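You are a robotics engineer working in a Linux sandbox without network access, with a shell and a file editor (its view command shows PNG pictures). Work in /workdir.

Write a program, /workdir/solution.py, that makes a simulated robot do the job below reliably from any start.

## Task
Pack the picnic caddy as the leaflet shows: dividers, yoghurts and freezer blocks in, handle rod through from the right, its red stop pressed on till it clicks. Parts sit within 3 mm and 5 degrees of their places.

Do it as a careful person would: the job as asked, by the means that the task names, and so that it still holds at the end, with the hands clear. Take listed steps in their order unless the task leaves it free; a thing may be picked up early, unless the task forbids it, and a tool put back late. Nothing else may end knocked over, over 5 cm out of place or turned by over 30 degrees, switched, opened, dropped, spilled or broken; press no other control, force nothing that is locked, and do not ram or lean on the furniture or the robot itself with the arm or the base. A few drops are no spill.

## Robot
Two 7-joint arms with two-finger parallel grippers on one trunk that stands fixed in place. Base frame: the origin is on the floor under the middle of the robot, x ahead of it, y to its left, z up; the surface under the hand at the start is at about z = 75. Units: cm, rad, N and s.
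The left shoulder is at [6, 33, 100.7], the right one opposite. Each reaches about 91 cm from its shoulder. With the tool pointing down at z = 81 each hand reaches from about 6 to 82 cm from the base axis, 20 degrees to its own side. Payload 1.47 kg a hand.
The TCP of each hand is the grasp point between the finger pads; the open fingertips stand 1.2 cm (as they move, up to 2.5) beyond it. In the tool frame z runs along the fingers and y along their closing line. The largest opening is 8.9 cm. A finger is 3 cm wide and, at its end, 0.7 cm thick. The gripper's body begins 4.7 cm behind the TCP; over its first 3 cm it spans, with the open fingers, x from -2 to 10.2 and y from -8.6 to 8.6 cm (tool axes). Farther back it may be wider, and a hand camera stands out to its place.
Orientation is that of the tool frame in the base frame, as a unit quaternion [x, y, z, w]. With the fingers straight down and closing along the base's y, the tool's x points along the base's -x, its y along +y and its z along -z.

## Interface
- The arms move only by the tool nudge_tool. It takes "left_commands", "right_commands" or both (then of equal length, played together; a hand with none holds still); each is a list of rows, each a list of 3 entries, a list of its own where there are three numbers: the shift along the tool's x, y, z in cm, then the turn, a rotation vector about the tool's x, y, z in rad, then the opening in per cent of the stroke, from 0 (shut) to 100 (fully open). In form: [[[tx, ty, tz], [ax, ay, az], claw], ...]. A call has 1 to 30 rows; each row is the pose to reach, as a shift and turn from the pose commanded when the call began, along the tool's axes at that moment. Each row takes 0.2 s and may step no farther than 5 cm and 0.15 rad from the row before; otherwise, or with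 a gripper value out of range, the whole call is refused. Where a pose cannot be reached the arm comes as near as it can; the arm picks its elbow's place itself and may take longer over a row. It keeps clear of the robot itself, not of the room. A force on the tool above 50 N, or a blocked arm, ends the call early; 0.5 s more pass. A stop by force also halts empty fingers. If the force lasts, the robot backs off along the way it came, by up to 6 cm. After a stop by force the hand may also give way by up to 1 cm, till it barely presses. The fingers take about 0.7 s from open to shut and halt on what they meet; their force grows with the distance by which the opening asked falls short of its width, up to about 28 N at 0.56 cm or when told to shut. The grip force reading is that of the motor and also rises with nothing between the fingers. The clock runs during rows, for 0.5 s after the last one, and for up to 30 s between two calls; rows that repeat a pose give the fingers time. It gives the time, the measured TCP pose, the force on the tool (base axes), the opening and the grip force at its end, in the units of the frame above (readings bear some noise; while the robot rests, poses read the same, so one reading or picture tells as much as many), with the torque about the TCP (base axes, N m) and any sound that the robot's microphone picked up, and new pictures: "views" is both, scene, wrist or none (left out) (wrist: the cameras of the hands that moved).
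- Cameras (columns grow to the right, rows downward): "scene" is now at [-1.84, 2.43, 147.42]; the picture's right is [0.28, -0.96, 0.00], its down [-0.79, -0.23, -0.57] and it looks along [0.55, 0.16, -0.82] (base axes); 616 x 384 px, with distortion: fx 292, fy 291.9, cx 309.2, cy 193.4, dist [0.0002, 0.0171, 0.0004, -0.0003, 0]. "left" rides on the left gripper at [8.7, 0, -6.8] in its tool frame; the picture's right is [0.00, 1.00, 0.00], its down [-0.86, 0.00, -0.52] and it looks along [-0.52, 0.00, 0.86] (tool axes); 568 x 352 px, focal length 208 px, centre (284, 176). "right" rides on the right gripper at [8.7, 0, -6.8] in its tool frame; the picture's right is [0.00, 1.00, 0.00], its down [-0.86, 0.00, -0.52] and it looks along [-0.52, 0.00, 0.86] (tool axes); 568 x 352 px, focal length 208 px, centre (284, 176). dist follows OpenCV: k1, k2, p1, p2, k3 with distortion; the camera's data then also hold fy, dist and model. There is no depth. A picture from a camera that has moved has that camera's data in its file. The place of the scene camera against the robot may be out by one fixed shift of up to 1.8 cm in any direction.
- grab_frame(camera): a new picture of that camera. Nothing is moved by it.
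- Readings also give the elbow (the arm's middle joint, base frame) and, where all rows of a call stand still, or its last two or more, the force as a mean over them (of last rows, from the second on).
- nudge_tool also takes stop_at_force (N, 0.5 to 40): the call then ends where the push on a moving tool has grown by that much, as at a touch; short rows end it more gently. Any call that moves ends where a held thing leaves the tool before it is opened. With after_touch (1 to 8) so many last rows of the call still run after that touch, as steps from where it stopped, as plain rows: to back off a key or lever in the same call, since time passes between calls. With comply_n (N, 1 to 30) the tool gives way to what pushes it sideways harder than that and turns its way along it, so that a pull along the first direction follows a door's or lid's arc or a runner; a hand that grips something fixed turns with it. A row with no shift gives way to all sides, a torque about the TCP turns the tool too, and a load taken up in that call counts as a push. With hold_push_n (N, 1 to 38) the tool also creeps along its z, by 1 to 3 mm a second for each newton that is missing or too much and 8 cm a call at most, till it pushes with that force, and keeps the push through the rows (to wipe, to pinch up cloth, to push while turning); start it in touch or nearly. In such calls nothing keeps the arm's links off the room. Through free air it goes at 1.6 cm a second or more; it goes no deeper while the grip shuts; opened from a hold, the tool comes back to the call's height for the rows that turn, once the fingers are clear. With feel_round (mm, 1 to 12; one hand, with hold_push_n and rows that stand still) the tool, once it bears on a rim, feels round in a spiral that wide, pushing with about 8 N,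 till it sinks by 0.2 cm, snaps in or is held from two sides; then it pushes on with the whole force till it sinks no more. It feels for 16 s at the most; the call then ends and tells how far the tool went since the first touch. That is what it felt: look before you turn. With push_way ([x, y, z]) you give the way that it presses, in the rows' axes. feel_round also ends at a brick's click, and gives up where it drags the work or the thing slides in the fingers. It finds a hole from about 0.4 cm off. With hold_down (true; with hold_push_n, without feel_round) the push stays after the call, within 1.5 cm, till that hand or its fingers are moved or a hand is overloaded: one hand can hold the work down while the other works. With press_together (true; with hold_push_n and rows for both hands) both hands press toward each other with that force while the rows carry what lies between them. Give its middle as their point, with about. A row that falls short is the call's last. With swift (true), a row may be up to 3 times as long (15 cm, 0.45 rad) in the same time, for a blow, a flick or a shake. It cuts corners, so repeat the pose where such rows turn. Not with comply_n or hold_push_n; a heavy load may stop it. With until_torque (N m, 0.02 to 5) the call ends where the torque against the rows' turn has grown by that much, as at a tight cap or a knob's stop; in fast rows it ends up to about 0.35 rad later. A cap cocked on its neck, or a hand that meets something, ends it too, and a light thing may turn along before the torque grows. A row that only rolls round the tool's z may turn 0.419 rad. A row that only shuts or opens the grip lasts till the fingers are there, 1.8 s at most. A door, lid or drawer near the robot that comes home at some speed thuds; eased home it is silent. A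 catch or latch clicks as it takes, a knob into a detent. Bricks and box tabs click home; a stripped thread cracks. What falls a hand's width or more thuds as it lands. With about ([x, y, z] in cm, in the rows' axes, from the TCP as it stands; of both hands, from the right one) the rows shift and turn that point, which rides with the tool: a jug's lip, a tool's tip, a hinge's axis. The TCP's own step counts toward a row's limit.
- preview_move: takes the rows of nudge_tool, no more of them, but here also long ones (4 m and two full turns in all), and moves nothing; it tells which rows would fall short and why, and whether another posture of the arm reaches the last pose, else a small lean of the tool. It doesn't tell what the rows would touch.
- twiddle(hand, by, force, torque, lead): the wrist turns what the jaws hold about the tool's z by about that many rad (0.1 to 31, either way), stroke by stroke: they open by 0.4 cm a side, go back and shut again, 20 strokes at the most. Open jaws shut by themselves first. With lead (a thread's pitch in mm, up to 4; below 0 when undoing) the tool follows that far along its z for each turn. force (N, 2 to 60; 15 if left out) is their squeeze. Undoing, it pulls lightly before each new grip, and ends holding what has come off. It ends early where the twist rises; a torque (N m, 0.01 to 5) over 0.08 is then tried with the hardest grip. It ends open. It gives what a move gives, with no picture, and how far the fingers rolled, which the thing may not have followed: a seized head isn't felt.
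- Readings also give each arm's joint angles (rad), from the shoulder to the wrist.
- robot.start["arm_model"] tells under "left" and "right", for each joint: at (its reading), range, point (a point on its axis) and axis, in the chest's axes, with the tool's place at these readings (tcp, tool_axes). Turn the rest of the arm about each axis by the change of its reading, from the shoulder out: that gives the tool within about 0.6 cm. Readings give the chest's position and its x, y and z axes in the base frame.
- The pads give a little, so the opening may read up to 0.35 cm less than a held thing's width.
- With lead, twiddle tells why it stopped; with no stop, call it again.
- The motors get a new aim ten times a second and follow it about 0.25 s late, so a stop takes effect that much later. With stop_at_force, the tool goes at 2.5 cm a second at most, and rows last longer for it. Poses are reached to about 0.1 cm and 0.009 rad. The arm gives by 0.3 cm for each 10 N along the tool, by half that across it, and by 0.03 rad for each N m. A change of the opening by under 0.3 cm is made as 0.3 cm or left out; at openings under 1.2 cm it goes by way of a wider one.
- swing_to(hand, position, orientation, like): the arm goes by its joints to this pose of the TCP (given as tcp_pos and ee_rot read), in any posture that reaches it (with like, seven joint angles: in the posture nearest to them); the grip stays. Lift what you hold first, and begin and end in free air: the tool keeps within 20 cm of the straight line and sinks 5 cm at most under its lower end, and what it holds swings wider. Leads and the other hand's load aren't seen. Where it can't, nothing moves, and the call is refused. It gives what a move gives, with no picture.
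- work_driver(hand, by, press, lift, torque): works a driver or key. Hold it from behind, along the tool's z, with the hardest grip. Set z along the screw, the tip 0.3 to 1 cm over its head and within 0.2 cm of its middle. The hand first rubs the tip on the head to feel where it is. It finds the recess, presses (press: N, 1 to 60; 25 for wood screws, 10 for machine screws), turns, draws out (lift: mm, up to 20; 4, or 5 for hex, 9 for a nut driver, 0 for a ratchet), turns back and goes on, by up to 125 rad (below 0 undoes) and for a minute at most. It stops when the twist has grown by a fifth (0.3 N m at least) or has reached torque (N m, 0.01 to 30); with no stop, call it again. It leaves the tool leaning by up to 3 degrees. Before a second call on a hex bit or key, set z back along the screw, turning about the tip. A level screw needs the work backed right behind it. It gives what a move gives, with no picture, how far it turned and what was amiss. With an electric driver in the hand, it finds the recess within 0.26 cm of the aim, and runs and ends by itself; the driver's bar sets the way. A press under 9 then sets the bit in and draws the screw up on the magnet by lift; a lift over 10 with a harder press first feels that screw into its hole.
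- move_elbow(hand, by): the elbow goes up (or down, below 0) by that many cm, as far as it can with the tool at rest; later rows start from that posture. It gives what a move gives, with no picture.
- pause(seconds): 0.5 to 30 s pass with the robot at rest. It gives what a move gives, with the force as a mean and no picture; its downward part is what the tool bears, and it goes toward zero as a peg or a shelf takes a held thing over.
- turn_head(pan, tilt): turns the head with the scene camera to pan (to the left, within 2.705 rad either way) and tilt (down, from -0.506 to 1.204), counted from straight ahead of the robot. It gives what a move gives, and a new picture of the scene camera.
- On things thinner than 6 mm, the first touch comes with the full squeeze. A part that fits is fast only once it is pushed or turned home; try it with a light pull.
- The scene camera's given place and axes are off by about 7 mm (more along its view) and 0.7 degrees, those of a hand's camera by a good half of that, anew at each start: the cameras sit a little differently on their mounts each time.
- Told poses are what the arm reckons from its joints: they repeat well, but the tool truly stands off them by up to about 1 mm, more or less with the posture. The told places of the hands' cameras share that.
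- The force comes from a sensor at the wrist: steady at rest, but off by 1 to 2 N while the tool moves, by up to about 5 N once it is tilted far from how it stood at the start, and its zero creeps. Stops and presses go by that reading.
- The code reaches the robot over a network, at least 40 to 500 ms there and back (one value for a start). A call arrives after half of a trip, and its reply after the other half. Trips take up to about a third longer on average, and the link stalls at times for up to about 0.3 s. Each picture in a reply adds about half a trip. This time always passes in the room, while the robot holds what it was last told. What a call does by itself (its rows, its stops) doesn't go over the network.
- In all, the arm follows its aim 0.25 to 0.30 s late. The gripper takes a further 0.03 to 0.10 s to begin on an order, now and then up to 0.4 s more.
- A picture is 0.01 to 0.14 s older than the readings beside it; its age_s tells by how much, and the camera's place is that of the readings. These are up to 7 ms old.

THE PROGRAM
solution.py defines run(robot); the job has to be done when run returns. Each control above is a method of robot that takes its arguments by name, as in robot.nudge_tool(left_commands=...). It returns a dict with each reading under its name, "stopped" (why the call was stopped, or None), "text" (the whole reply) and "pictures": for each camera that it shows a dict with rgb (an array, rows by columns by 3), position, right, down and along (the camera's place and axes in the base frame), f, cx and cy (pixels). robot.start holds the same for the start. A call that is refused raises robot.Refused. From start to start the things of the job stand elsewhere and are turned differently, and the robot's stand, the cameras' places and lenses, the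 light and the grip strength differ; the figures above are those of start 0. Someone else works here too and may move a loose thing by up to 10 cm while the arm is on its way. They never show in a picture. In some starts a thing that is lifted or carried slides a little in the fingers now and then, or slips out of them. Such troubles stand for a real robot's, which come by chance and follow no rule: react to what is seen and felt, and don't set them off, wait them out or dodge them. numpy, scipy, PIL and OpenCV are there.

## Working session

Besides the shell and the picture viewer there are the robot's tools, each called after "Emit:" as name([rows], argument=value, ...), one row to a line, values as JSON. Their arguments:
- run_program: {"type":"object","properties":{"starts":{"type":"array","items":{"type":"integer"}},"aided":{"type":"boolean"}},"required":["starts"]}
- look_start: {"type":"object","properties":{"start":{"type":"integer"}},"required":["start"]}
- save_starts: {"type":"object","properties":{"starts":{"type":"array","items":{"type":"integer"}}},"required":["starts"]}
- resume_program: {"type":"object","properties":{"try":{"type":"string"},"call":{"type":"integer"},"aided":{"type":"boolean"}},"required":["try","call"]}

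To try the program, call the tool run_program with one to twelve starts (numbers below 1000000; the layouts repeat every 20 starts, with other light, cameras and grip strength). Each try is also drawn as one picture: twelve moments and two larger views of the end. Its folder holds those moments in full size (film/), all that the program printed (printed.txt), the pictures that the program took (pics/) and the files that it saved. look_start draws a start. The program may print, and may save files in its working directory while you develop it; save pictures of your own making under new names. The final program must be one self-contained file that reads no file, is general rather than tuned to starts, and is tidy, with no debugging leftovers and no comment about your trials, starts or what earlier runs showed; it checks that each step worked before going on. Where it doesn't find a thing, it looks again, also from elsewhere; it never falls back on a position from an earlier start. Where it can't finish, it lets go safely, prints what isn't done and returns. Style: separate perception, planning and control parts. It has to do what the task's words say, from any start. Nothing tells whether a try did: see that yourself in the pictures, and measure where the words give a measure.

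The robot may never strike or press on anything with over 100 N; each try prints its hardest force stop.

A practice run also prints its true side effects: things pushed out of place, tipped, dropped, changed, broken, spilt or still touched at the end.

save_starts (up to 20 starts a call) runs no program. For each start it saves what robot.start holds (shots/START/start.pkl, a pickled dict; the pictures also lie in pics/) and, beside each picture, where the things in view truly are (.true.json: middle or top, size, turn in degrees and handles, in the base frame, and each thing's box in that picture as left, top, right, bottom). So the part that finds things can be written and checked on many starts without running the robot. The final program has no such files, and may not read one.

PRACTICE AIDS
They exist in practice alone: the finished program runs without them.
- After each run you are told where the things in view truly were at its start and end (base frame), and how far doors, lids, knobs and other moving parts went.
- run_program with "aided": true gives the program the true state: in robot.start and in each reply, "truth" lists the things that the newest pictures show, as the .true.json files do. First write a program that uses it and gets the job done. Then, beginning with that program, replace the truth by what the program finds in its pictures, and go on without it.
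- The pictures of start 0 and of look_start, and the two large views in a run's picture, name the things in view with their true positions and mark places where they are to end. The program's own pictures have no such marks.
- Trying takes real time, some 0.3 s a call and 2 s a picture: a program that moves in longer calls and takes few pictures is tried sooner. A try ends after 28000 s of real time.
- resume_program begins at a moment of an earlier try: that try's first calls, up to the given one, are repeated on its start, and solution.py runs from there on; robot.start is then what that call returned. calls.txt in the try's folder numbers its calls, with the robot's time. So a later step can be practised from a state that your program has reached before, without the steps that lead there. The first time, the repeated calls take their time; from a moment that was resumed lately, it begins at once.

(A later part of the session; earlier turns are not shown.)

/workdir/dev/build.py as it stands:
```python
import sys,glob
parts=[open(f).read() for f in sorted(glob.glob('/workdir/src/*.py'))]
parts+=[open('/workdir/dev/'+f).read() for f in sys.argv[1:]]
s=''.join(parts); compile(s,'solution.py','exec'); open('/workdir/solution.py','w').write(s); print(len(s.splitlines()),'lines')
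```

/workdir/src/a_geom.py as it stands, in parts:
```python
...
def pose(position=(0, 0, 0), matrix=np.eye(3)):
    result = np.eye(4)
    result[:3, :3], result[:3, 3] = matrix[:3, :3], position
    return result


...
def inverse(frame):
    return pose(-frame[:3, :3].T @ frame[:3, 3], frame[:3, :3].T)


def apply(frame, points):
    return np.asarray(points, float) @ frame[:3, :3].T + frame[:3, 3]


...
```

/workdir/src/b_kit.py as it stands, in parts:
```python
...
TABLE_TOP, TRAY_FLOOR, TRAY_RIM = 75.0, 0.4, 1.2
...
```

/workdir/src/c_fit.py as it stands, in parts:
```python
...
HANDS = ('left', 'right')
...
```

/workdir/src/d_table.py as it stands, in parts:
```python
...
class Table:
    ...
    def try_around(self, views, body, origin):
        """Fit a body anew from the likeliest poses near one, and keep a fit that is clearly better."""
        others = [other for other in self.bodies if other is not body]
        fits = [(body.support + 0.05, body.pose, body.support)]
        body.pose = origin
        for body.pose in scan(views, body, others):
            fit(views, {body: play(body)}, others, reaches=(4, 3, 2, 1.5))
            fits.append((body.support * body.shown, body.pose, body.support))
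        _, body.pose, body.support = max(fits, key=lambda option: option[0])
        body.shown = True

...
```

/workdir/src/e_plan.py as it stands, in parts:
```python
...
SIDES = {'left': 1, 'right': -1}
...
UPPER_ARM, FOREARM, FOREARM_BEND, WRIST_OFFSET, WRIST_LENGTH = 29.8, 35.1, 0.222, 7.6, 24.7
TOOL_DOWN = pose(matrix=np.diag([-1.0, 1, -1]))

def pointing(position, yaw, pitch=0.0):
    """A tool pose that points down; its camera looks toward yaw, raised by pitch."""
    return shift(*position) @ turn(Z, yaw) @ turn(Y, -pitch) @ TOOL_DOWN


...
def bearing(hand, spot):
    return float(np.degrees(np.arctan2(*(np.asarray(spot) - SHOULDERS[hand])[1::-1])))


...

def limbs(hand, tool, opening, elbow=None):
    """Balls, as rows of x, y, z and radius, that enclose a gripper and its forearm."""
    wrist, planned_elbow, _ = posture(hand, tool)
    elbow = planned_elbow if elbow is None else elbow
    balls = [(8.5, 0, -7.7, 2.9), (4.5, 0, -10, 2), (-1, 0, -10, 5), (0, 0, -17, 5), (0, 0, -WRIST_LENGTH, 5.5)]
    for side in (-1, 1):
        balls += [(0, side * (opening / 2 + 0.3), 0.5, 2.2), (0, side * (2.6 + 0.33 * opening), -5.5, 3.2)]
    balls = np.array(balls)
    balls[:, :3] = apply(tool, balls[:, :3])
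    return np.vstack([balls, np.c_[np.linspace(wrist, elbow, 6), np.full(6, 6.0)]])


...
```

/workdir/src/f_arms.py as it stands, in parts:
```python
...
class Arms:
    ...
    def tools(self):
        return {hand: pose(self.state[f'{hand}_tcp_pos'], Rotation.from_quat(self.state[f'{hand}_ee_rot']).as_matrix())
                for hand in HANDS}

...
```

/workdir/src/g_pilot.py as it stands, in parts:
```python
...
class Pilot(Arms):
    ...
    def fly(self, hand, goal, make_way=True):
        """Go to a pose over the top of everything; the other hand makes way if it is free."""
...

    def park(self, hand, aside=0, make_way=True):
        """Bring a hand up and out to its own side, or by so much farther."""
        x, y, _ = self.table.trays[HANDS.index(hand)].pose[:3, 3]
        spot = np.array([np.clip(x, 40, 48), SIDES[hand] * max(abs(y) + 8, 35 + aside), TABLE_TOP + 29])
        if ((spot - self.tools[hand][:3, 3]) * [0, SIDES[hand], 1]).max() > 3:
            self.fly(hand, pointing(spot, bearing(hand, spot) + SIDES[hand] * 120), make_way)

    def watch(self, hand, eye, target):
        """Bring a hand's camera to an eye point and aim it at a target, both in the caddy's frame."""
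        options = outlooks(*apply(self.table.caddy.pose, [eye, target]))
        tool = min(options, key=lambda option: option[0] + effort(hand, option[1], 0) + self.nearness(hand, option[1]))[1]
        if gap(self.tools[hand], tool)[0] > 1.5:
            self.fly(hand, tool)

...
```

```bash
cd /workdir && cat src/h_job.py dev/hooks.py
```

```text
# ======================================================================================
# The job
# ======================================================================================

ATTEMPTS = 6
LEVEL, ACROSS_THE_ROD = [0, 1], [1, 2]
GOOD_FIT = 0.65


class Job:
    """The leaflet's steps. Each can be taken up again from whatever state the table is in."""

    def __init__(self, robot):
        self.table = Table()
        self.pilot = Pilot(robot, self.table)

    def steps(self):
        return ([('find the kit', self.survey), ('turn the label to the front', self.square_caddy)]
                + [(f'put in the {kind}', partial(self.put_divider, kind, place)) for kind, place in DIVIDERS]
                + [(f'put in the {kind}', partial(self.put_item, kind, place)) for kind, place in ITEMS]
                + [('check the packing', self.inspect), ('thread the rod', self.put_rod),
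                   ('press the stop on', self.put_stop)])

    def do(self):
        """Take the steps in order; gives the names of those that aren't done."""
        steps = self.steps()
        while steps and self.attempt(*steps[0]):
            steps.pop(0)
        self.finish()
        return [name for name, _ in steps]

    def attempt(self, name, step):
        for count in range(ATTEMPTS):
            try:
                if count:
                    self.recover()
                step()
                return True
            except (Trouble, self.pilot.robot.Refused) as trouble:
                print(f'{name}: {trouble}')
        return False

    def survey(self):
        pilot, table = self.pilot, self.table
        views = pilot.look('scene', *HANDS)
        for view in views:
            balance_white(view)
        table.sketch(views)
        views = []
        for hand, tray, shares in (('right', 1, (0.0, 0.3)), ('left', 0, (0.15, 0.65))):
            spot = table.trays[tray].pose[:3, 3]
            views += pilot.circle(hand, *(spot + share * (table.caddy.pose[:3, 3] - spot) for share in shares))
            pilot.park(hand)
        table.calibrate(views, *pilot.look('scene'))

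    def recover(self):
        """After trouble: see what the hands still hold, raise them, and find whatever has moved."""
        pilot, table = self.pilot, self.table
        if not table.parts:
            return
        for hand in HANDS:
            part = table.held_by(hand)
            if part and not pilot.holds(hand):
                table.forget(part, pilot.tools)
        for hand in HANDS:
            if not self.threaded(table.held_by(hand)):
                pilot.rise(hand)
        table.review(pilot.look('scene', *HANDS))
        self.search()

    def threaded(self, part):
        """Whether a part is the rod, and sticks in the right gable."""
        if not part or part.kind != 'rod':
            return False
        hole = apply(inverse(self.pilot.located(part)), (GABLE_INSIDE + 0.3, 0, HOLE_HEIGHT))
        return np.hypot(*hole[:2]) < 0.8 and ROD_TIP - 0.3 < hole[2] < ROD_END

    def search(self):
        """Look for missing parts: first where they were last seen, then all over the table."""
        pilot, table = self.pilot, self.table
        free = [hand for hand in HANDS if not table.held_by(hand)]
        for spot in table.clues + [body.pose[:3, 3] for body in (table.caddy, *table.trays)]:
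            if table.missing():
                hand = min(free, key=lambda hand: np.linalg.norm(spot - SHOULDERS[hand]))
                views = pilot.circle(hand, spot, spot)
                table.review(views)
                table.add_missing(views)
                table.add_missing(views, fallen=True)
        table.clues = []

    def square_caddy(self):
        pilot, table, caddy = self.pilot, self.table, self.table.caddy
        if stands_square(table):
            return
        goal = square_place(table)
        cost, way, poses = plan_turn(table, goal, 2.8)
        if cost > TOO_HARD:
            raise Trouble('no hand can turn the caddy')
        pilot.park(OTHER[way.hand])
        pilot.pick(way, 2.8)
        pilot.travel(way.hand, thinned([pilot.tools[way.hand]] + [frame @ way.grip for frame in poses], 2.0))
        pilot.set_down(caddy, goal)
        caddy.pose, caddy.carrier = goal, None
        pilot.grip(way.hand, way.opening)
        pilot.rise(way.hand)
        table.track(pilot.look(way.hand, 'scene'), caddy)

    def spare(self, kind):
        """The parts of a kind to choose from: one that has strayed from the trays goes first."""
        if not self.table.spare(kind):
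            self.search()
        parts = self.table.spare(kind)
        if not parts:
            raise Trouble(f'no {kind} was found')
        return [part for part in parts if floor_under(part.at(), self.table.trays) == TABLE_TOP] or parts

    def fetch(self, kind, place):
        """Get a part into a hand that reaches its place; gives the part, and its pose in that place."""
        pilot, table = self.pilot, self.table
        places = equivalents(kind, place)
        part = next((part for part in table.of_kind(kind) if holder(part)), None)
        if not part:
            targets = [table.caddy.pose @ place for place in places]
            cost, way = plan_pick(table, self.spare(kind), targets)
            if cost > TOO_HARD and 'divider' not in kind:
                cost, way = plan_pick(table, [self.bring_halfway(kind)], targets)
            if cost > 2 * TOO_HARD:
                raise Trouble(f'there is no way to take the {kind} to its place')
            if 'divider' not in kind:
                pilot.park(OTHER[way.hand])
            pilot.pick(way)
            part = way.part
        return part, min(places, key=lambda place: delivery_effort(table, part.carrier, pilot.holding(part, place)))

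    def bring_halfway(self, kind):
        """Set a part down where the other hand can take it on."""
        pilot, table = self.pilot, self.table
        parts = self.spare(kind)
        spots = halfway_spots(table, parts[0])
        if not spots:
            raise Trouble(f'there is no room to hand the {kind} over')
        hand, part, _, _ = way = plan_pick(table, parts, spots)[1]
        pilot.park(OTHER[hand])
        pilot.pick(way)
        spot = min(spots, key=lambda spot: effort(hand, spot @ way.grip, 10)
                   + tightness(room_for(spot @ way.grip, way.opening, table.obstacles())))
        pilot.fly(hand, pilot.above(hand, spot @ inverse(part.pose)))
        pilot.set_down(part, spot)
        pilot.let_go(part)
        return part

    def put_divider(self, kind, place):
        pilot, table = self.pilot, self.table
        if table.seated(kind, place, 1):
            return
        part, place = self.fetch(kind, place)
        hand, hover = part.carrier, shift(z=WALL_TOP - FLOOR_TOP + 0.35) @ place
        pilot.fly(hand, pilot.above(hand, pilot.holding(part, place @ turn(Z, 18 * (kind == 'long divider')))))
        x = place[0, 3] + 2.0 * SIDES[hand] * (kind == 'long divider')
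        pilot.watch(OTHER[hand], (x + 19 * SIDES[hand], -19, 25), (x, 0, 6))
        table.track(pilot.look(*HANDS), table.caddy, part)
        # The long divider only just fits between the gables: it goes down askew and is turned square below.
        near = shift(z=0.9) @ hover @ turn(Z, 18 * (kind == 'long divider'))
        if pilot.feel(hand, pilot.holding(part, near), 6, 0.5):
            raise Trouble('it met something over the caddy')
        if kind == 'long divider':
            pilot.align(part, near, LEVEL, 0.15, 1)
            pilot.feel(hand, pilot.holding(part, hover), 6, 0.5)
        if not any(self.slide_in(part, hover @ change, place) for change in probing(kind)[:15]):
            raise Trouble('it does not go into its grooves')
        pilot.let_go(part)
        part.pose = place
        table.track(pilot.look(*HANDS), table.caddy, part)
        if not table.seated(kind, place, 1):
            raise Trouble('it does not sit in its place')

    def slide_in(self, part, aim, place):
        """Lower a divider from a pose over its grooves; if it meets something, raise it again and tell so."""
        pilot, hand = self.pilot, part.carrier
        pilot.align(part, aim, LEVEL, 0.05, 3)
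        top, floor = pilot.tools[hand], pilot.holding(part, place)[2, 3]
        bottom = moved(top, (floor - 0.4 - top[2, 3]) * Z)
        if not pilot.feel(hand, moved(top, -0.95 * Z), 3, 0.08):
            pilot.feel(hand, bottom, 5, 0.17)
        if 0.3 < pilot.tools[hand][2, 3] - floor < 2.0:
            pilot.feel(hand, bottom, 12, 0.12)
        if pilot.tools[hand][2, 3] - floor < 0.3:
            return True
        pilot.go(hand, top, 0.5)
        return False

    def put_item(self, kind, place):
        pilot, table = self.pilot, self.table
        if not table.seated(kind, place, 4):
            part, place = self.fetch(kind, place)
            hand, before = part.carrier, part.pose
            pilot.fly(hand, pilot.above(hand, pilot.holding(part, place)))
            table.track(pilot.look(hand), table.caddy, part)
            ends = [part.shape.low * Z, part.shape.high * Z]
            if np.abs(apply(before, ends) - apply(part.pose, ends)).max() < 0.3:
                part.pose = before
            else:
                pilot.watch(OTHER[hand], place[:3, 3] + (19 * SIDES[hand], -19, 22), place[:3, 3] + 11 * Z)
                table.track(pilot.look(*HANDS), part)
                pilot.go(hand, pilot.above(hand, pilot.holding(part, place)))
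            self.stand_in(part, place)
        for _ in range(3):
            if table.seated(kind, place, GOOD_FIT):
                return
            part = table.seated(kind, place, 4)
            if not part:
                raise Trouble('it does not stand in its compartment')
            way = plan_pick(table, [part], [table.caddy.pose @ place])[1]
            pilot.pick(way, 0.6)
            self.stand_in(part, place)
        if not table.seated(kind, place, 1):
            raise Trouble('it does not stand in the middle of its compartment')

    def stand_in(self, part, place):
        pilot, hand = self.pilot, part.carrier
        pilot.set_down(part, self.table.caddy.pose @ place)
        pilot.let_go(part)
        self.table.track(pilot.look(hand), self.table.caddy, part)

    def inspect(self):
        """Look at the packed caddy from all sides, and put right whatever is off its place."""
        pilot, table = self.pilot, self.table
        middle = table.caddy.pose[:3, 3]
        hand = min(HANDS, key=lambda hand: np.linalg.norm(middle - SHOULDERS[hand]))
        for _ in range(3):
            pilot.park(OTHER[hand])
            table.review(pilot.circle(hand, middle, middle))
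            if all(table.seated(kind, place, GOOD_FIT) for kind, place in ITEMS):
                return
            for kind, place in ITEMS:
                self.put_item(kind, place)

    def put_rod(self):
        """The right hand starts the rod; the left takes it on between the gables and brings it home."""
        pilot, table, caddy = self.pilot, self.table, self.table.caddy
        if table.seated('rod', ROD_HOME, 1.3):
            return
        rod = next(filter(holder, table.of_kind('rod')), None) or self.spare('rod')[0]
        if not self.threaded(rod):
            self.fetch_rod(rod)
            pilot.fly('right', pilot.holding(rod, rod_place(CADDY_HALF_LENGTH + 3)))
            pilot.watch('left', (11, -18, 28), (15, 0, 13))
            self.thread(rod, CADDY_HALF_LENGTH, CADDY_HALF_LENGTH - 3)
        if rod.carrier == 'right':
            pilot.align(rod, rod_place(self.tip(rod)), ACROSS_THE_ROD, 0.15, 1)
            onward = rod_place(CADDY_HALF_LENGTH + 2.7 + ROD_TIP - inverse(rod.pose)[2, 3])
            grip = rod_grip(ROD_TIP + 4.5, 0)
            pilot.fly('left', pilot.above('left', caddy.pose @ shift(-4, 0, 4) @ onward @ grip))
            pilot.feel('right', pilot.holding(rod, onward), 9, 0.5)
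            pilot.take_over(rod, 'left', grip)
        pilot.watch('right', (12, -21, 24), (-5, 0, 12))
        self.thread(rod, -GABLE_INSIDE, ROD_HOME[0, 3] + ROD_TIP - 0.5)
        pilot.let_go(rod, WIDTHS['rod'] + 1.5)
        table.track(pilot.look(*HANDS), caddy, rod)
        if not table.seated('rod', ROD_HOME, 1.3):
            raise Trouble('it is not all the way in')

    def fetch_rod(self, rod):
        """Get the rod into the right hand, by way of the left one if need be."""
        pilot, table, caddy = self.pilot, self.table, self.table.caddy
        if not holder(rod):
            way = min(easiest(table, 'right', rod, [rod_grip(5.5, 180)]), easiest(table, 'left', rod, [rod_grip(-4.5, 0)]),
                      key=lambda option: option[0] + 0.3 * (option[1].hand == 'left'))[1]
            pilot.park(OTHER[way.hand])
            pilot.pick(way)
        if rod.carrier == 'left':
            meeting = caddy.pose @ shift(2 + max(0, caddy.pose[1, 3] - 15), -4, 20) @ turn(Y, 90)
            pilot.fly('left', pilot.above('left', meeting @ inverse(rod.pose)))
            pilot.take_over(rod, 'right', rod_grip(ROD_NECK - 1.8, 180))

    def tip(self, rod):
        return apply(self.pilot.located(rod), ROD_TIP * Z)[0]

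    def thread(self, rod, face, end):
        """Bring the rod's tip through the hole in a gable's face, toward an end; both are given by their x."""
        pilot, hand = self.pilot, rod.carrier
        for _ in range(4):
            pilot.align(rod, rod_place(face + 0.6), ACROSS_THE_ROD, 0.1, 4)
            pilot.feel(hand, pilot.holding(rod, rod_place(end)), 5, 0.17)
            if self.tip(rod) < end + 0.9:
                return
            pilot.go(hand, pilot.holding(rod, rod_place(face + 0.6)), 0.5)
        raise Trouble('its tip does not go through the hole')

    def put_stop(self):
        pilot, table, caddy = self.pilot, self.table, self.table.caddy
        stop = self.spare('stop')[0]
        way = easiest(table, 'left', stop, [turn(Z, yaw) @ STOP_GRIP for yaw in range(0, 360, 15)])[1]
        stop.pose = stop.pose @ way.grip @ inverse(STOP_GRIP)
        pilot.pick(way._replace(grip=STOP_GRIP))
        pilot.fly('left', pilot.holding(stop, stop_place(4)))
        pilot.align(stop, stop_place(2.5), ACROSS_THE_ROD, 0.1, 2)
        self.bear_on('right', ROD_END)
        pilot.clicked = False
        for _ in range(4):
            pilot.align(stop, stop_place(1.5), ACROSS_THE_ROD, 0.06, 3)
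            pilot.feel('left', pilot.holding(stop, stop_place(-0.3)), 6, 0.12)
            if pilot.located(stop)[0, 3] > STOP_HOME[0, 3] - 0.45:
                break
            pilot.go('left', pilot.holding(stop, stop_place(1.5)), 0.5)
        else:
            raise Trouble('it does not go onto the rod')
        pilot.let_go(stop, WIDTHS['stop'] + 1.5, -4 * caddy.pose[:3, 0] + 2 * Z)
        stop_end = stop.pose[0, 3] - 0.9
        self.bear_on('left', -stop_end)
        self.press()

    def bear_on(self, hand, distance):
        """Set the side of the shut fingers against the end of the handle that is this far from the middle."""
        pilot, side = self.pilot, -SIDES[hand]
        touch = self.table.caddy.pose @ pointing((side * (distance + PAD_HALF_WIDTH), 0, HOLE_HEIGHT + 1.0), 90 + 90 * side)
        pilot.grip(hand, 0)
        pilot.fly(hand, touch @ shift(1.3))
        if not pilot.feel(hand, touch @ shift(-0.6), 2.5, 0.1):
            raise Trouble(f'the {hand} hand does not meet the end of the handle')

    def press(self):
        """Press stop and rod together between the hands till the stop clicks."""
        pilot, way = self.pilot, 0.0
        while not pilot.clicked and way < 3.5 and max(np.linalg.norm(pilot.force(hand)) for hand in HANDS) < 41:
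            if pilot.advance_both(0.15):
                way = 0.0
                break
            way += 0.15
        pilot.advance_both(-way - 1.2)
        if not pilot.clicked:
            raise Trouble('it did not click')

    def finish(self):
        """Put down whatever is still held, and take the hands away."""
        for action, hand in product((self.put_back, self.drop_off, self.withdraw), HANDS):
            try:
                action(hand)
            except (Trouble, self.pilot.robot.Refused) as trouble:
                print(f'clearing up: {trouble}')

    def put_back(self, hand):
        pilot, part = self.pilot, self.table.held_by(hand)
        if part and pilot.holds(hand) and not self.threaded(part):
            pilot.fly(hand, pilot.above(hand, part.origin @ inverse(part.pose)))
            pilot.set_down(part, part.origin)
            pilot.let_go(part)

    def drop_off(self, hand):
        """Lower what could not be put back till something bears it, and let go."""
        pilot, part = self.pilot, self.table.held_by(hand)
        if part:
            if pilot.holds(hand):
                pilot.feel(hand, moved(pilot.tools[hand], (TABLE_TOP - pilot.tools[hand][2, 3]) * Z), 4, 0.3)
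            pilot.let_go(part)

    def withdraw(self, hand):
        if self.table.trays and not self.table.held_by(hand):
            self.pilot.park(hand)


def run(robot):
    undone = Job(robot).do()
    print('Not done: ' + '; '.join(undone) if undone else 'The caddy is packed.')


# ---- development hooks ----
import pickle, time, traceback, json
np.set_printoptions(precision=2, suppress=True, linewidth=200)
KINDS = {'picnic caddy': 'caddy', 'short divider': 'short divider', 'long divider': 'long divider', 'freezer block': 'freezer block',
         'grape yoghurt': 'grape yoghurt', 'orange yoghurt': 'orange yoghurt', 'handle rod': 'rod', 'red end stop': 'stop'}
_print = print
def note(*a):
    with open('notes.txt', 'a') as f: _print(SPY.n, round(SPY.clock), *a, file=f)
def print(*a):
    note('PRINT', *a)
    if a not in SAID: _print(f'[{SPY.n}]', *[str(x)[:130] for x in a])
    SAID.add(a)
SAID = set()
class Spy:
    def __init__(s, robot): s.r = robot; s.start = robot.start; s.Refused = robot.Refused; s.n = 0; s.truth = robot.start.get('truth'); s.clock = 0
    def __getattr__(s, name):
        def call(**kw):
            s.n += 1
            r = getattr(s.r, name)(**kw)
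            if r.get('truth'): s.truth = r['truth']
            s.clock = r.get('clock', s.clock)
            if 'left_elbow' in r:
                with open('log.txt', 'a') as f: _print(s.n, name, r['clock'], {k: v for k, v in kw.items() if 'commands' not in k}, *[(h[0].upper(), len(kw.get(h + '_commands', [])), r[h + '_tcp_pos'], r[h + '_elbow'], r[h + '_joint angles'][6], r[h + '_opening'], r[h + '_wrist_force']) for h in HANDS if h + '_commands' in kw or kw.get('hand') == h], 'STOP' if r['stopped'] else '', file=f)
            for ln in r.get('text', '').splitlines():
                if not ln.startswith(('clock', 'left_', 'right_', 'chest', 'head', 'left joints', 'right joints')) and 'as much as was asked' not in ln and name not in ('grab_frame', 'move_elbow'): note('   !', name, ln[:300], '| heard:', r.get('heard'))
            return r
        return call
SPY = None
_view = Pilot.view
def view(self, camera, pictures):
    v = _view(self, camera, pictures); v.n = SPY.n; v.truth = SPY.truth
    d = dict(cam=camera, rgb=cv2.imencode('.png', v.rgb)[1], told=v.told, focal=v.focal, centre=v.centre, tools=v.tools, openings=self.openings, elbows=self.elbows, truth=SPY.truth, error=v.mount.error, gains=v.mount.gains,
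             bodies=[(b.kind, b.at(v.tools), holder(b), b.carrier is self.table.caddy) for b in self.table.bodies], clock=SPY.clock)
    pickle.dump(d, open('v%04d.pkl' % v.n, 'wb'))
    return v
Pilot.view = view
_fit = fit
def fit(views, free, *a, **k):
    tr = _fit(views, free, *a, **k)
    for v in views: v.traces = [(t.place()[1], t.linearise()[0], t.strength) for t in tr if t.view is v]
    return tr
def overlay(views):
    for v in views:
        s = 2
        im = cv2.resize(v.rgb[..., ::-1], None, fx=s, fy=s, interpolation=cv2.INTER_CUBIC).copy()
        for t in getattr(v, 'traces', []):
            for p, e, st in zip(*t):
                c = (0, 0, 0) if st < .15 else (0, 255, 0) if abs(e) < .5 else (0, 255, 255) if abs(e) < 1 else (0, 0, 255)
                cv2.circle(im, tuple(np.round(((p + .5) * s - .5) * 8).astype(int)), 6, c, -1, cv2.LINE_AA, 3)
        cv2.imwrite('o%04d.jpg' % v.n, im if v.name == 'scene' else im[::-1, ::-1], [1, 85])
def true_error(b, views):
    T = [t for v in views for t in v.truth or [] if any(n in t['name'] and k == b.kind for n, k in KINDS.items())]
    if not T: return ''
    p = b.at(views[-1].tools)[:3, 3] + 7.85 * Z * (b.kind == 'caddy')
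    t = min(T, key=lambda t: np.linalg.norm(p - t['centre']))
    return f"err{(p - t['centre']).round(2)} tilt {t['tilt']}"
_confirm = Table.confirm
def confirm(self, views, *bodies):
    before = [b.pose for b in bodies]
    out = _confirm(self, views, *bodies)
    for v in views:
        tr = [t for t in (Trace(v, b, [o for o in self.bodies if o is not b]) for b in bodies) if len(t.points) > 3]
        for t in tr: t.measure(1.5)
        v.traces = [(t.place()[1], t.linearise()[0], t.strength) for t in tr]
    overlay(views)
    note('  see', '+'.join(v.name[0] for v in views), *[f"| {b.kind}{'@' + b.carrier[0] if b.carrier in HANDS else ''} s{b.support:.2f}{'' if b.shown else '?'} d{gap(p, b.pose)[0]:.2f}/{gap(p, b.pose)[1]:.1f} {true_error(b, views)}" for p, b in zip(before, bodies)])
    return out
Table.confirm = confirm
def wrap_method(cls, name, after=None, before=None):
    f = getattr(cls, name)
    def g(self, *a, **k):
        if before: before(self, *a, **k)
        r = f(self, *a, **k)
        if after: after(self, r, *a, **k)
        return r
    setattr(cls, name, g)
wrap_method(Job, 'attempt', before=lambda s, name, step: note('STEP', name))
wrap_method(Job, 'recover', before=lambda s: note('RECOVER'))
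wrap_method(Table, 'calibrate', after=lambda s, r, views, scene: (overlay(views + [scene]), note('calibrated', s.missing(), 'caddy', s.caddy.pose[:2, 3], round(yaw_of(s.caddy.pose)), *[f'| {b.kind[:6]} {true_error(b, [scene])}' for b in s.bodies[2:]])))
wrap_method(Table, 'forget', before=lambda s, p, tools: note('FORGET', p.kind, p.at(tools)[:3, 3]))
wrap_method(Table, 'rest', after=lambda s, r, p, f: note('  rest', p.kind, 'in caddy' if p.carrier else '', p.pose[:3, 3], p.pose[:3, 2], round(p.support, 2)) if s.caddy.support and SPY.n > 40 else 0)
wrap_method(Pilot, 'close_on', after=lambda s, r, w: note('  grip', w.hand, w.part.kind, 'asked', round(s.asked[w.hand], 2), 'got', s.openings[w.hand], s.state[w.hand + '_grip_force']))
wrap_method(Pilot, 'feel', after=lambda s, r, hand, goal, force, step=0: note('  feel', hand, force, r, 'short', (s.tools[hand] - goal)[:3, 3], s.force(hand)))
wrap_method(Pilot, 'advance_both', after=lambda s, r, way: note('  both', round(way, 2), s.force('left'), s.force('right'), s.tools['left'][:3, 3], s.tools['right'][:3, 3], s.clicked))
_plan_pick = plan_pick
def plan_pick(table, parts, targets):
    t0 = time.time(); c, w = _plan_pick(table, parts, targets)
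    note('  plan', parts[0].kind, round(c, 2), w.hand, w.part.at()[:3, 3], 'yaw', round(lean_and_yaw(w.part.at() @ w.grip)[1]), 'open', round(w.opening, 2), f'{time.time() - t0:.1f}s')
    return c, w
_plan_turn = plan_turn
def plan_turn(table, goal, lift):
    r = _plan_turn(table, goal, lift); note('  turn', round(r[0], 2), r[1].hand, r[1].grip[:3, 3], 'to', goal[:2, 3]); return r
_run = run
def run(robot):
    global SPY
    SPY = Spy(robot)
    try: _run(SPY)
    except Exception: note(traceback.format_exc()); _print('CRASH', traceback.format_exc()[-200:])
    _print('calls', SPY.n, 'clock', round(SPY.clock))
```

```bash
cd /workdir && python - <<'E'
import re
p='src/g_pilot.py'; s=open(p).read()
old=s[s.index("    def park(self"):s.index("    def watch(self")]
new='''    def park(self, hand, aside=0, make_way=True):
        """Bring a hand up and out to its own side, or by so much farther."""
        spot = parking_spot(self.table, hand, aside)
        if ((spot - self.tools[hand][:3, 3]) * [-(aside > 0), SIDES[hand], 1]).max() > 3:
            self.fly(hand, pointing(spot, bearing(hand, spot) + SIDES[hand] * 120), make_way)

'''
s=s.replace(old,new); open(p,'w').write(s)
p='src/e_plan.py'; s=open(p).read()
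s=s.replace('''def limbs(hand, tool''','''def parking_spot(table, hand, aside):
    """A spot over a hand's own side; where the table ends, it goes back toward the robot instead."""
    x, y, _ = table.trays[HANDS.index(hand)].pose[:3, 3]
    spot = np.array([np.clip(x, 40, 48), SIDES[hand] * max(abs(y) + 8, 35 + aside), TABLE_TOP + 29])
    beyond = max(0.0, abs(apply(inverse(table.frame), spot)[0]) - TABLE_HALF_LENGTH)
    return spot - [min(beyond, 10), SIDES[hand] * beyond, 0]


def limbs(hand, tool''')
s=s.replace("TOOL_DOWN = pose(","TABLE_HALF_LENGTH = 62\nTOOL_DOWN = pose(")
open(p,'w').write(s)
p='src/d_table.py'; s=open(p).read()
s=s.replace("body.support + 0.05, body.pose","body.support + 0.1, body.pose"); open(p,'w').write(s)
E
python dev/build.py hooks.py; cat dev/mock.py; (python dev/mock.py 1 3 9 11 16 > /tmp/mock_a.txt 2>&1 &) ; python dev/mock.py 0 2 4 5 13 > /tmp/mock_b.txt 2>&1; sleep 10; cat /tmp/mock_a.txt /tmp/mock_b.txt
```

```text
2047 lines
# kinematic mock with perfect perception: checks planning, crowding, reach and clearances
exec(open('/workdir/dev/lib1.py').read())
import traceback
class Mock:
    class Refused(Exception): pass
    def __init__(s, start):
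        s.start = dict(pickle.load(open(f'/workdir/shots/{start}/start.pkl', 'rb'))); s.st = s.start; s.n = 0; s.width = {}; s.worst = {}; s.step = ''
    def low(s, key, v):
        if v < s.worst.get(key, (9e9,))[0]: s.worst[key] = (round(v, 2), s.step)
    def nudge_tool(s, **kw):
        s.n += 1; st = dict(s.st); P = s.job.pilot; T = s.job.table
        for h in HANDS:
            rows = kw.get(h + '_commands')
            if not rows: continue
            assert len(rows) <= 30
            o = P.tools[h]; last = np.eye(4)
            for t, r, c in rows:
                f = pose(t, rotation(r)); d, a = gap(last, f); last = f
                assert d <= 5.001 and a <= 8.6, ('row', d, a)
                s.low('gap', gap_between(limbs(h, o @ f, P.openings[h]), P.limbs(OTHER[h]))); s.low('-strain', -strain(h, o @ f))
                if s.check: s.low('room', clearance(gripper_shape(round(P.openings[h], 1)), o @ f, [b for b in T.obstacles() if b is not s.target and b is not s.released and not (b.kind in ('rod', 'stop') and b.carrier)]))
            f = o @ last; _, e, roll = posture(h, f); w = c / 100 * FULL_OPENING
            if w > s.width.get(h, 0): s.width[h] = 0
            st.update({h + '_tcp_pos': f[:3, 3], h + '_ee_rot': Rotation.from_matrix(f[:3, :3]).as_quat(), h + '_elbow': e, h + '_opening': max(w, s.width.get(h, 0)), h + '_joint angles': [0] * 6 + [np.radians(roll)]})
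        st['stopped'] = None; s.st = st
        if len(kw) == 2 and 'left_commands' in kw and 'right_commands' in kw: s.press = getattr(s, 'press', 0) + 1; st['heard'] = 'snap' if s.press == 9 else None
        return st
    def move_elbow(s, hand, by): s.st = dict(s.st, **{hand + '_elbow': posture(hand, s.job.pilot.tools[hand])[1]}); return s.st
Pilot.look = lambda s, *c: []
Table.confirm = lambda s, v, *b: []
Table.review = lambda s, v: None
Table.sketch = lambda s, v: None
Table.calibrate = lambda s, *v: None
_close = Pilot.close_on
def close_on(s, way): s.robot.target = way.part; s.robot.closing = way; _close(s, way); s.robot.closing = None
Pilot.close_on = close_on
_grip = Pilot.grip
def grip(s, hand, opening):
    if s.robot.closing: s.robot.width[hand] = WIDTHS[s.robot.closing.part.kind]
    return _grip(s, hand, opening)
Pilot.grip = grip
_let = Pilot.let_go
def let_go(s, part, *a): s.robot.released = part; _let(s, part, *a)
Pilot.let_go = let_go
def feel(s, hand, goal, force, step=0.15):
    short = {(4, 0.12): 1.0, (5, 0.17): 0.4, (6, 0.12): 0.5, (2.5, 0.1): 0.6}.get((force, step), 0)
    if short: goal = moved(goal, short * unit((s.tools[hand] - goal)[:3, 3]))
    s.follow(hand, line(s.tools[hand], goal, max(step, 0.5))); return bool(short)
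Pilot.feel = feel
_att = Job.attempt
def attempt(s, name, step): s.pilot.robot.step = name; return _att(s, name, step)
Job.attempt = attempt
def make(start, check=True):
    R = Mock(start); R.check = check; R.target = R.closing = R.released = None; J = R.job = Job(R); T = J.table; B = true_bodies(start)
    T.trays = B[:2]; T.caddy = [b for b in B if b.kind == 'caddy'][0]; T.parts = [b for b in B[2:] if b.kind != 'caddy']
    for p in T.parts: p.pose = T.squared(p)
    return R, J, T
if __name__ == '__main__':
    for start in map(int, sys.argv[1:]):
        R, J, T = make(start); t0 = time.time()
        try: undone = J.do()
        except Exception: undone = traceback.format_exc()[-600:]
        print(start, 'calls', R.n, undone[:1] if isinstance(undone, list) else undone, R.worst, round(time.time() - t0), flush=True)
1 calls 264 [] {'gap': (0.93, 'put in the freezer block'), '-strain': (-1.54, 'find the kit'), 'room': (0.01, 'press the stop on')} 19
3 calls 275 [] {'gap': (2.1, 'put in the freezer block'), '-strain': (-1.25, 'find the kit'), 'room': (0.01, 'press the stop on')} 20
9 calls 267 [] {'gap': (1.49, 'put in the freezer block'), '-strain': (-1.2, 'find the kit'), 'room': (0.01, 'press the stop on')} 19
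11 calls 289 [] {'gap': (1.85, 'put in the freezer block'), '-strain': (-1.28, 'find the kit'), 'room': (0.01, 'press the stop on')} 20
16 calls 273 [] {'gap': (0.55, 'put in the freezer block'), '-strain': (-1.01, 'find the kit'), 'room': (0.01, 'press the stop on')} 21
0 calls 276 [] {'gap': (1.72, 'put in the freezer block'), '-strain': (-1.35, 'find the kit'), 'room': (0.01, 'press the stop on')} 20
2 calls 287 [] {'gap': (1.19, 'put in the orange yoghurt'), '-strain': (np.float64(-1.31), 'put in the grape yoghurt'), 'room': (0.01, 'press the stop on')} 22
4 calls 316 [] {'gap': (1.62, 'put in the short divider'), '-strain': (np.float64(-0.78), 'put in the grape yoghurt'), 'room': (0.01, 'press the stop on')} 22
5 calls 268 [] {'gap': (1.23, 'thread the rod'), '-strain': (-1.12, 'find the kit'), 'room': (0.01, 'press the stop on')} 19
13 calls 264 [] {'gap': (1.82, 'put in the short divider'), '-strain': (-0.78, 'find the kit'), 'room': (0.01, 'press the stop on')} 19
```

Emit:
run_program(starts=[0,2,3,4,5,6], aided=true)

```text
start 0: the program ran to its end; ended at 754 s after 401 calls; force stops 0; side effects: none; picture: runs/019_start0/film.png
truly, at the start (base frame, cm): wooden picnic caddy middle [45.5, 18.0, 82.8], turned 130.0 degrees; short divider middle [42.7, 58.4, 77.8], turned -90.0 degrees; short divider middle [42.7, 43.6, 77.8], turned -90.0 degrees; short divider middle [37.7, 58.4, 77.8], turned -90.0 degrees; long divider middle [47.5, 51.0, 77.8], turned -90.0 degrees; handle rod middle [32.3, 51.0, 77.0], turned -74.0 degrees; sealed grape yoghurt middle [43.0, -1.2, 80.3], turned -89.0 degrees; sealed grape yoghurt middle [43.2, -8.8, 80.3], turned -89.0 degrees; sealed grape yoghurt middle [43.4, -16.4, 80.3], turned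 -89.0 degrees; blue freezer block middle [43.5, -24.0, 80.2], turned -89.0 degrees; sealed orange yoghurt middle [33.8, -1.4, 80.3], turned -89.0 degrees; sealed orange yoghurt middle [34.0, -9.0, 80.3], turned -89.0 degrees; sealed orange yoghurt middle [34.2, -16.6, 80.3], turned -89.0 degrees; blue freezer block middle [34.3, -24.2, 80.2], turned -89.0 degrees; red end stop middle [37.3, 43.6, 76.3], turned -90.0 degrees; blue ice cream ball middle [61.3, -7.0, 77.9], turned -10.0 degrees
truly, at the end (base frame, cm): wooden picnic caddy middle [45.5, 17.9, 82.8], turned -91.0 degrees; short divider middle [45.6, 17.9, 78.1], turned -1.0 degrees; short divider middle [45.6, 23.6, 78.1], turned -1.0 degrees; short divider middle [45.5, 12.3, 78.1], turned 179.0 degrees; long divider middle [45.5, 17.9, 78.1], turned -91.0 degrees; handle rod middle [45.5, 17.9, 88.9], turned -1.0 degrees; sealed grape yoghurt middle [48.4, 15.0, 80.6], turned -91.0 degrees; sealed grape yoghurt middle [48.4, 26.5, 80.6], turned -91.0 degrees; sealed grape yoghurt middle [48.2, 9.5, 80.6], turned -91.0 degrees; blue freezer block middle [42.8, 15.2, 80.5], turned -90.0 degrees; sealed orange yoghurt middle [42.8, 26.5, 80.6], turned -91.0 degrees; sealed orange yoghurt middle [42.7, 20.8, 80.6], turned -91.0 degrees; sealed orange yoghurt middle [42.6, 9.5, 80.6], turned -90.0 degrees; blue freezer block middle [48.4, 20.7, 80.5], turned -91.0 degrees; red end stop middle [45.7, 31.1, 88.9], turned -1.0 degrees; left caddy tray middle [39.5, 51.0, 75.9], turned -90.0 degrees
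[401] The caddy is packed.
calls 401 clock 754

start 2: the program ran to its end; ended at 926 s after 441 calls; force stops 0; side effects: none; picture: runs/019_start2/film.png
truly, at the start (base frame, cm): wooden picnic caddy middle [60.6, 9.9, 82.8], turned -88.0 degrees; short divider middle [56.7, 48.9, 77.8], turned -93.0 degrees; short divider middle [56.0, 34.1, 77.8], turned -93.0 degrees; short divider middle [51.7, 49.1, 77.8], turned -93.0 degrees; long divider middle [61.1, 41.2, 77.8], turned -93.0 degrees; handle rod middle [45.9, 42.0, 77.0], turned -77.0 degrees; sealed grape yoghurt middle [57.7, -11.0, 80.3], turned -87.0 degrees; sealed grape yoghurt middle [58.1, -18.5, 80.3], turned -87.0 degrees; sealed grape yoghurt middle [58.4, -26.1, 80.3], turned -87.0 degrees; blue freezer block middle [58.8, -33.7, 80.2], turned -87.0 degrees; sealed orange yoghurt middle [48.5, -11.4, 80.3], turned -87.0 degrees; sealed orange yoghurt middle [48.9, -19.0, 80.3], turned -87.0 degrees; sealed orange yoghurt middle [49.2, -26.6, 80.3], turned -87.0 degrees; blue freezer block middle [49.6, -34.2, 80.2], turned -87.0 degrees; red end stop middle [50.6, 34.3, 76.3], turned -93.0 degrees; right caddy tray middle [53.6, -22.6, 75.6], turned -87.0 degrees
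truly, at the end (base frame, cm): wooden picnic caddy middle [60.5, 10.0, 82.8], turned -88.0 degrees; short divider middle [60.6, 10.0, 78.1], turned 2.0 degrees; short divider middle [60.4, 15.7, 78.1], turned 2.0 degrees; short divider middle [60.7, 4.4, 78.1], turned 2.0 degrees; long divider middle [60.6, 10.1, 78.1], turned -88.0 degrees; handle rod middle [60.5, 10.0, 88.9], turned 112.0 degrees; sealed grape yoghurt middle [63.1, 18.6, 80.6], turned -88.0 degrees; sealed grape yoghurt middle [63.6, 7.4, 80.6], turned -88.0 degrees; sealed grape yoghurt middle [63.7, 1.8, 80.6], turned -88.0 degrees; blue freezer block middle [57.8, 7.1, 80.5], turned -88.0 degrees; sealed orange yoghurt middle [57.5, 18.4, 80.6], turned -88.0 degrees; sealed orange yoghurt middle [57.7, 12.8, 80.6], turned -88.0 degrees; sealed orange yoghurt middle [58.0, 1.5, 80.6], turned -89.0 degrees; blue freezer block middle [63.4, 13.0, 80.5], turned -88.0 degrees; red end stop middle [60.1, 23.2, 88.9], turned 2.0 degrees; left caddy tray middle [53.2, 41.6, 75.9], turned -93.0 degrees
[441] The caddy is packed.
calls 441 clock 926

start 3: the program ran to its end; ended at 873 s after 474 calls; force stops 0; side effects: none; picture: runs/019_start3/film.png
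truly, at the start (base frame, cm): wooden picnic caddy middle [52.6, 18.5, 82.8], turned -101.0 degrees; short divider middle [47.2, 56.3, 77.8], turned -94.0 degrees; short divider middle [46.2, 41.5, 77.8], turned -94.0 degrees; short divider middle [42.2, 56.7, 77.8], turned -94.0 degrees; long divider middle [51.5, 48.6, 77.8], turned -94.0 degrees; handle rod middle [36.3, 49.6, 77.0], turned -78.0 degrees; sealed grape yoghurt middle [48.5, -2.2, 80.3], turned -90.0 degrees; sealed grape yoghurt middle [48.5, -9.8, 80.3], turned -90.0 degrees; sealed grape yoghurt middle [48.5, -17.4, 80.3], turned -90.0 degrees; blue freezer block middle [48.5, -25.0, 80.2], turned -90.0 degrees; sealed orange yoghurt middle [39.3, -2.2, 80.3], turned -90.0 degrees; sealed orange yoghurt middle [39.3, -9.8, 80.3], turned -90.0 degrees; sealed orange yoghurt middle [39.3, -17.4, 80.3], turned -90.0 degrees; blue freezer block middle [39.3, -25.0, 80.2], turned -90.0 degrees; red end stop middle [40.8, 41.9, 76.3], turned -94.0 degrees; right caddy tray middle [43.9, -13.6, 75.6], turned -90.0 degrees
truly, at the end (base frame, cm): wooden picnic caddy middle [49.3, 18.4, 82.8], turned -91.0 degrees; short divider middle [49.3, 24.1, 78.1], turned 0.0 degrees; short divider middle [49.3, 18.4, 78.1], turned 180.0 degrees; short divider middle [49.2, 12.7, 78.1], turned 179.0 degrees; long divider middle [49.3, 18.4, 78.1], turned 90.0 degrees; handle rod middle [49.3, 18.3, 88.9], turned -1.0 degrees; sealed grape yoghurt middle [52.0, 15.7, 80.6], turned -90.0 degrees; sealed grape yoghurt middle [52.2, 26.9, 80.6], turned -91.0 degrees; sealed grape yoghurt middle [52.0, 9.9, 80.6], turned -91.0 degrees; blue freezer block middle [46.4, 15.6, 80.5], turned -90.0 degrees; sealed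 orange yoghurt middle [46.5, 26.8, 80.6], turned -90.0 degrees; sealed orange yoghurt middle [46.4, 21.3, 80.6], turned -91.0 degrees; sealed orange yoghurt middle [46.2, 9.9, 80.6], turned -91.0 degrees; blue freezer block middle [52.1, 21.1, 80.5], turned -90.0 degrees; red end stop middle [50.5, 37.5, 76.3], turned -86.0 degrees; left caddy tray middle [43.4, 49.2, 75.9], turned -94.0 degrees
[434] press the stop on: the left hand does not meet the end of the handle
[442] press the stop on: the stop is not where it was
[474] Not done: press the stop on
calls 474 clock 873

start 4: the program ran to its end; ended at 982 s after 452 calls; force stops 0; side effects: none; picture: runs/019_start4/film.png
truly, at the start (base frame, cm): wooden picnic caddy middle [58.8, 16.9, 82.8], turned -170.0 degrees; short divider middle [56.6, 64.2, 77.8], turned -89.0 degrees; short divider middle [57.0, 49.4, 77.8], turned -89.0 degrees; short divider middle [51.6, 64.1, 77.8], turned -89.0 degrees; long divider middle [61.6, 57.0, 77.8], turned -89.0 degrees; handle rod middle [46.4, 56.6, 77.0], turned -73.0 degrees; sealed grape yoghurt middle [59.1, 1.4, 80.3], turned -90.0 degrees; sealed grape yoghurt middle [59.1, -6.2, 80.3], turned -90.0 degrees; sealed grape yoghurt middle [59.1, -13.8, 80.3], turned -90.0 degrees; blue freezer block middle [59.1, -21.4, 80.2], turned -90.0 degrees; sealed orange yoghurt middle [49.9, 1.4, 80.3], turned -90.0 degrees; sealed orange yoghurt middle [49.9, -6.2, 80.3], turned -90.0 degrees; sealed orange yoghurt middle [49.9, -13.8, 80.3], turned -90.0 degrees; blue freezer block middle [49.9, -21.4, 80.2], turned -90.0 degrees; red end stop middle [51.6, 49.3, 76.3], turned -89.0 degrees; right caddy tray middle [54.5, -10.0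, 75.6], turned -90.0 degrees
truly, at the end (base frame, cm): wooden picnic caddy middle [58.9, 19.6, 82.8], turned -89.0 degrees; short divider middle [59.0, 13.9, 78.1], turned 1.0 degrees; short divider middle [58.8, 25.3, 78.1], turned 1.0 degrees; short divider middle [58.9, 19.6, 78.1], turned 1.0 degrees; long divider middle [58.9, 19.6, 78.1], turned -89.0 degrees; handle rod middle [58.9, 19.4, 88.9], turned -179.0 degrees; sealed grape yoghurt middle [61.5, 28.1, 80.6], turned -89.0 degrees; sealed grape yoghurt middle [61.7, 16.7, 80.6], turned -89.0 degrees; sealed grape yoghurt middle [61.9, 11.1, 80.6], turned -90.0 degrees; blue freezer block middle [56.1, 16.7, 80.5], turned -89.0 degrees; sealed orange yoghurt middle [55.9, 22.4, 80.6], turned -89.0 degrees; sealed orange yoghurt middle [56.0, 28.0, 80.6], turned -90.0 degrees; sealed orange yoghurt middle [56.2, 11.1, 80.6], turned -90.0 degrees; blue freezer block middle [61.6, 22.4, 80.5], turned -89.0 degrees; red end stop middle [58.7, 32.7, 88.9], turned 1.0 degrees; left caddy tray middle [53.6, 56.7, 75.9], turned -89.0 degrees
[452] The caddy is packed.
calls 452 clock 982

start 5: the program ran to its end; ended at 882 s after 395 calls; force stops 0; side effects: none; picture: runs/019_start5/film.png
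truly, at the start (base frame, cm): wooden picnic caddy middle [49.0, 0.0, 82.8], turned -95.0 degrees; short divider middle [41.8, 38.0, 77.8], turned -90.0 degrees; short divider middle [41.8, 23.2, 77.8], turned -90.0 degrees; short divider middle [36.8, 38.0, 77.8], turned -90.0 degrees; long divider middle [46.6, 30.6, 77.8], turned -90.0 degrees; handle rod middle [31.4, 30.6, 77.0], turned -74.0 degrees; sealed grape yoghurt middle [42.4, -18.9, 80.3], turned -88.0 degrees; sealed grape yoghurt middle [42.7, -26.5, 80.3], turned -88.0 degrees; sealed grape yoghurt middle [43.0, -34.1, 80.3], turned -88.0 degrees; blue freezer block middle [43.3, -41.7, 80.2], turned -88.0 degrees; sealed orange yoghurt middle [33.2, -19.2, 80.3], turned -88.0 degrees; sealed orange yoghurt middle [33.5, -26.8, 80.3], turned -88.0 degrees; sealed orange yoghurt middle [33.8, -34.4, 80.3], turned -88.0 degrees; blue freezer block middle [34.1, -42.0, 80.2], turned -88.0 degrees; red end stop middle [36.4, 23.2, 76.3], turned -90.0 degrees; right caddy tray middle [38.3, -30.5, 75.6], turned -88.0 degrees
truly, at the end (base frame, cm): wooden picnic caddy middle [48.9, 0.2, 82.8], turned -95.0 degrees; short divider middle [48.9, 0.2, 78.1], turned -5.0 degrees; short divider middle [49.5, 5.8, 78.1], turned -5.0 degrees; short divider middle [48.4, -5.5, 78.1], turned -5.0 degrees; long divider middle [48.9, 0.2, 78.1], turned -95.0 degrees; handle rod middle [48.9, 0.1, 88.9], turned -5.0 degrees; sealed grape yoghurt middle [51.5, -2.8, 80.6], turned -96.0 degrees; sealed grape yoghurt middle [52.6, 8.4, 80.6], turned -96.0 degrees; sealed grape yoghurt middle [50.9, -8.6, 80.6], turned -96.0 degrees; blue freezer block middle [52.1, 2.7, 80.5], turned -95.0 degrees; sealed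 orange yoghurt middle [46.9, 8.9, 80.6], turned -96.0 degrees; sealed orange yoghurt middle [46.5, 3.3, 80.6], turned -96.0 degrees; sealed orange yoghurt middle [45.2, -8.0, 80.6], turned -97.0 degrees; blue freezer block middle [45.9, -2.3, 80.5], turned -96.0 degrees; red end stop middle [50.2, 13.3, 88.9], turned -5.0 degrees; left caddy tray middle [38.5, 30.6, 75.9], turned -90.0 degrees
[395] The caddy is packed.
calls 395 clock 882

start 6: the program ran to its end; ended at 794 s after 422 calls; force stops 0; side effects: none; picture: runs/019_start6/film.png
truly, at the start (base frame, cm): wooden picnic caddy middle [55.7, 1.1, 82.8], turned -86.0 degrees; short divider middle [46.2, 38.4, 77.8], turned -92.0 degrees; short divider middle [45.7, 23.6, 77.8], turned -92.0 degrees; short divider middle [41.2, 38.5, 77.8], turned -92.0 degrees; long divider middle [50.7, 30.8, 77.8], turned -92.0 degrees; handle rod middle [35.5, 31.3, 77.0], turned -76.0 degrees; sealed grape yoghurt middle [47.2, -20.2, 80.3], turned -87.0 degrees; sealed grape yoghurt middle [47.6, -27.8, 80.3], turned -87.0 degrees; sealed grape yoghurt middle [48.1, -35.4, 80.3], turned -87.0 degrees; blue freezer block middle [48.5, -43.0, 80.2], turned -87.0 degrees; sealed orange yoghurt middle [38.0, -20.7, 80.3], turned -87.0 degrees; sealed orange yoghurt middle [38.4, -28.3, 80.3], turned -87.0 degrees; sealed orange yoghurt middle [38.9, -35.9, 80.3], turned -87.0 degrees; blue freezer block middle [39.3, -43.5, 80.2], turned -87.0 degrees; red end stop middle [40.3, 23.8, 76.3], turned -92.0 degrees; right caddy tray middle [43.2, -31.8, 75.6], turned -87.0 degrees
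truly, at the end (base frame, cm): wooden picnic caddy middle [52.2, 1.1, 82.8], turned -89.0 degrees; short divider middle [52.2, 1.2, 78.1], turned 0.0 degrees; short divider middle [52.1, 6.9, 78.1], turned 0.0 degrees; short divider middle [52.2, -4.5, 78.1], turned 0.0 degrees; long divider middle [52.2, 1.1, 78.1], turned 90.0 degrees; handle rod middle [52.2, 1.0, 88.9], turned 1.0 degrees; sealed grape yoghurt middle [55.1, -1.7, 80.6], turned -88.0 degrees; sealed grape yoghurt middle [55.0, 9.7, 80.6], turned -90.0 degrees; sealed grape yoghurt middle [55.1, -7.3, 80.6], turned -90.0 degrees; blue freezer block middle [49.5, -1.7, 80.5], turned -89.0 degrees; sealed orange yoghurt middle [49.3, 4.0, 80.6], turned -89.0 degrees; sealed orange yoghurt middle [49.3, 9.7, 80.6], turned -90.0 degrees; sealed orange yoghurt middle [49.4, -7.3, 80.6], turned -90.0 degrees; blue freezer block middle [55.0, 4.1, 80.5], turned -89.0 degrees; red end stop middle [52.1, 14.3, 88.9], turned 0.0 degrees; right caddy tray middle [43.2, -31.8, 75.6], turned -87.0 degrees
[422] The caddy is packed.
calls 422 clock 794
```

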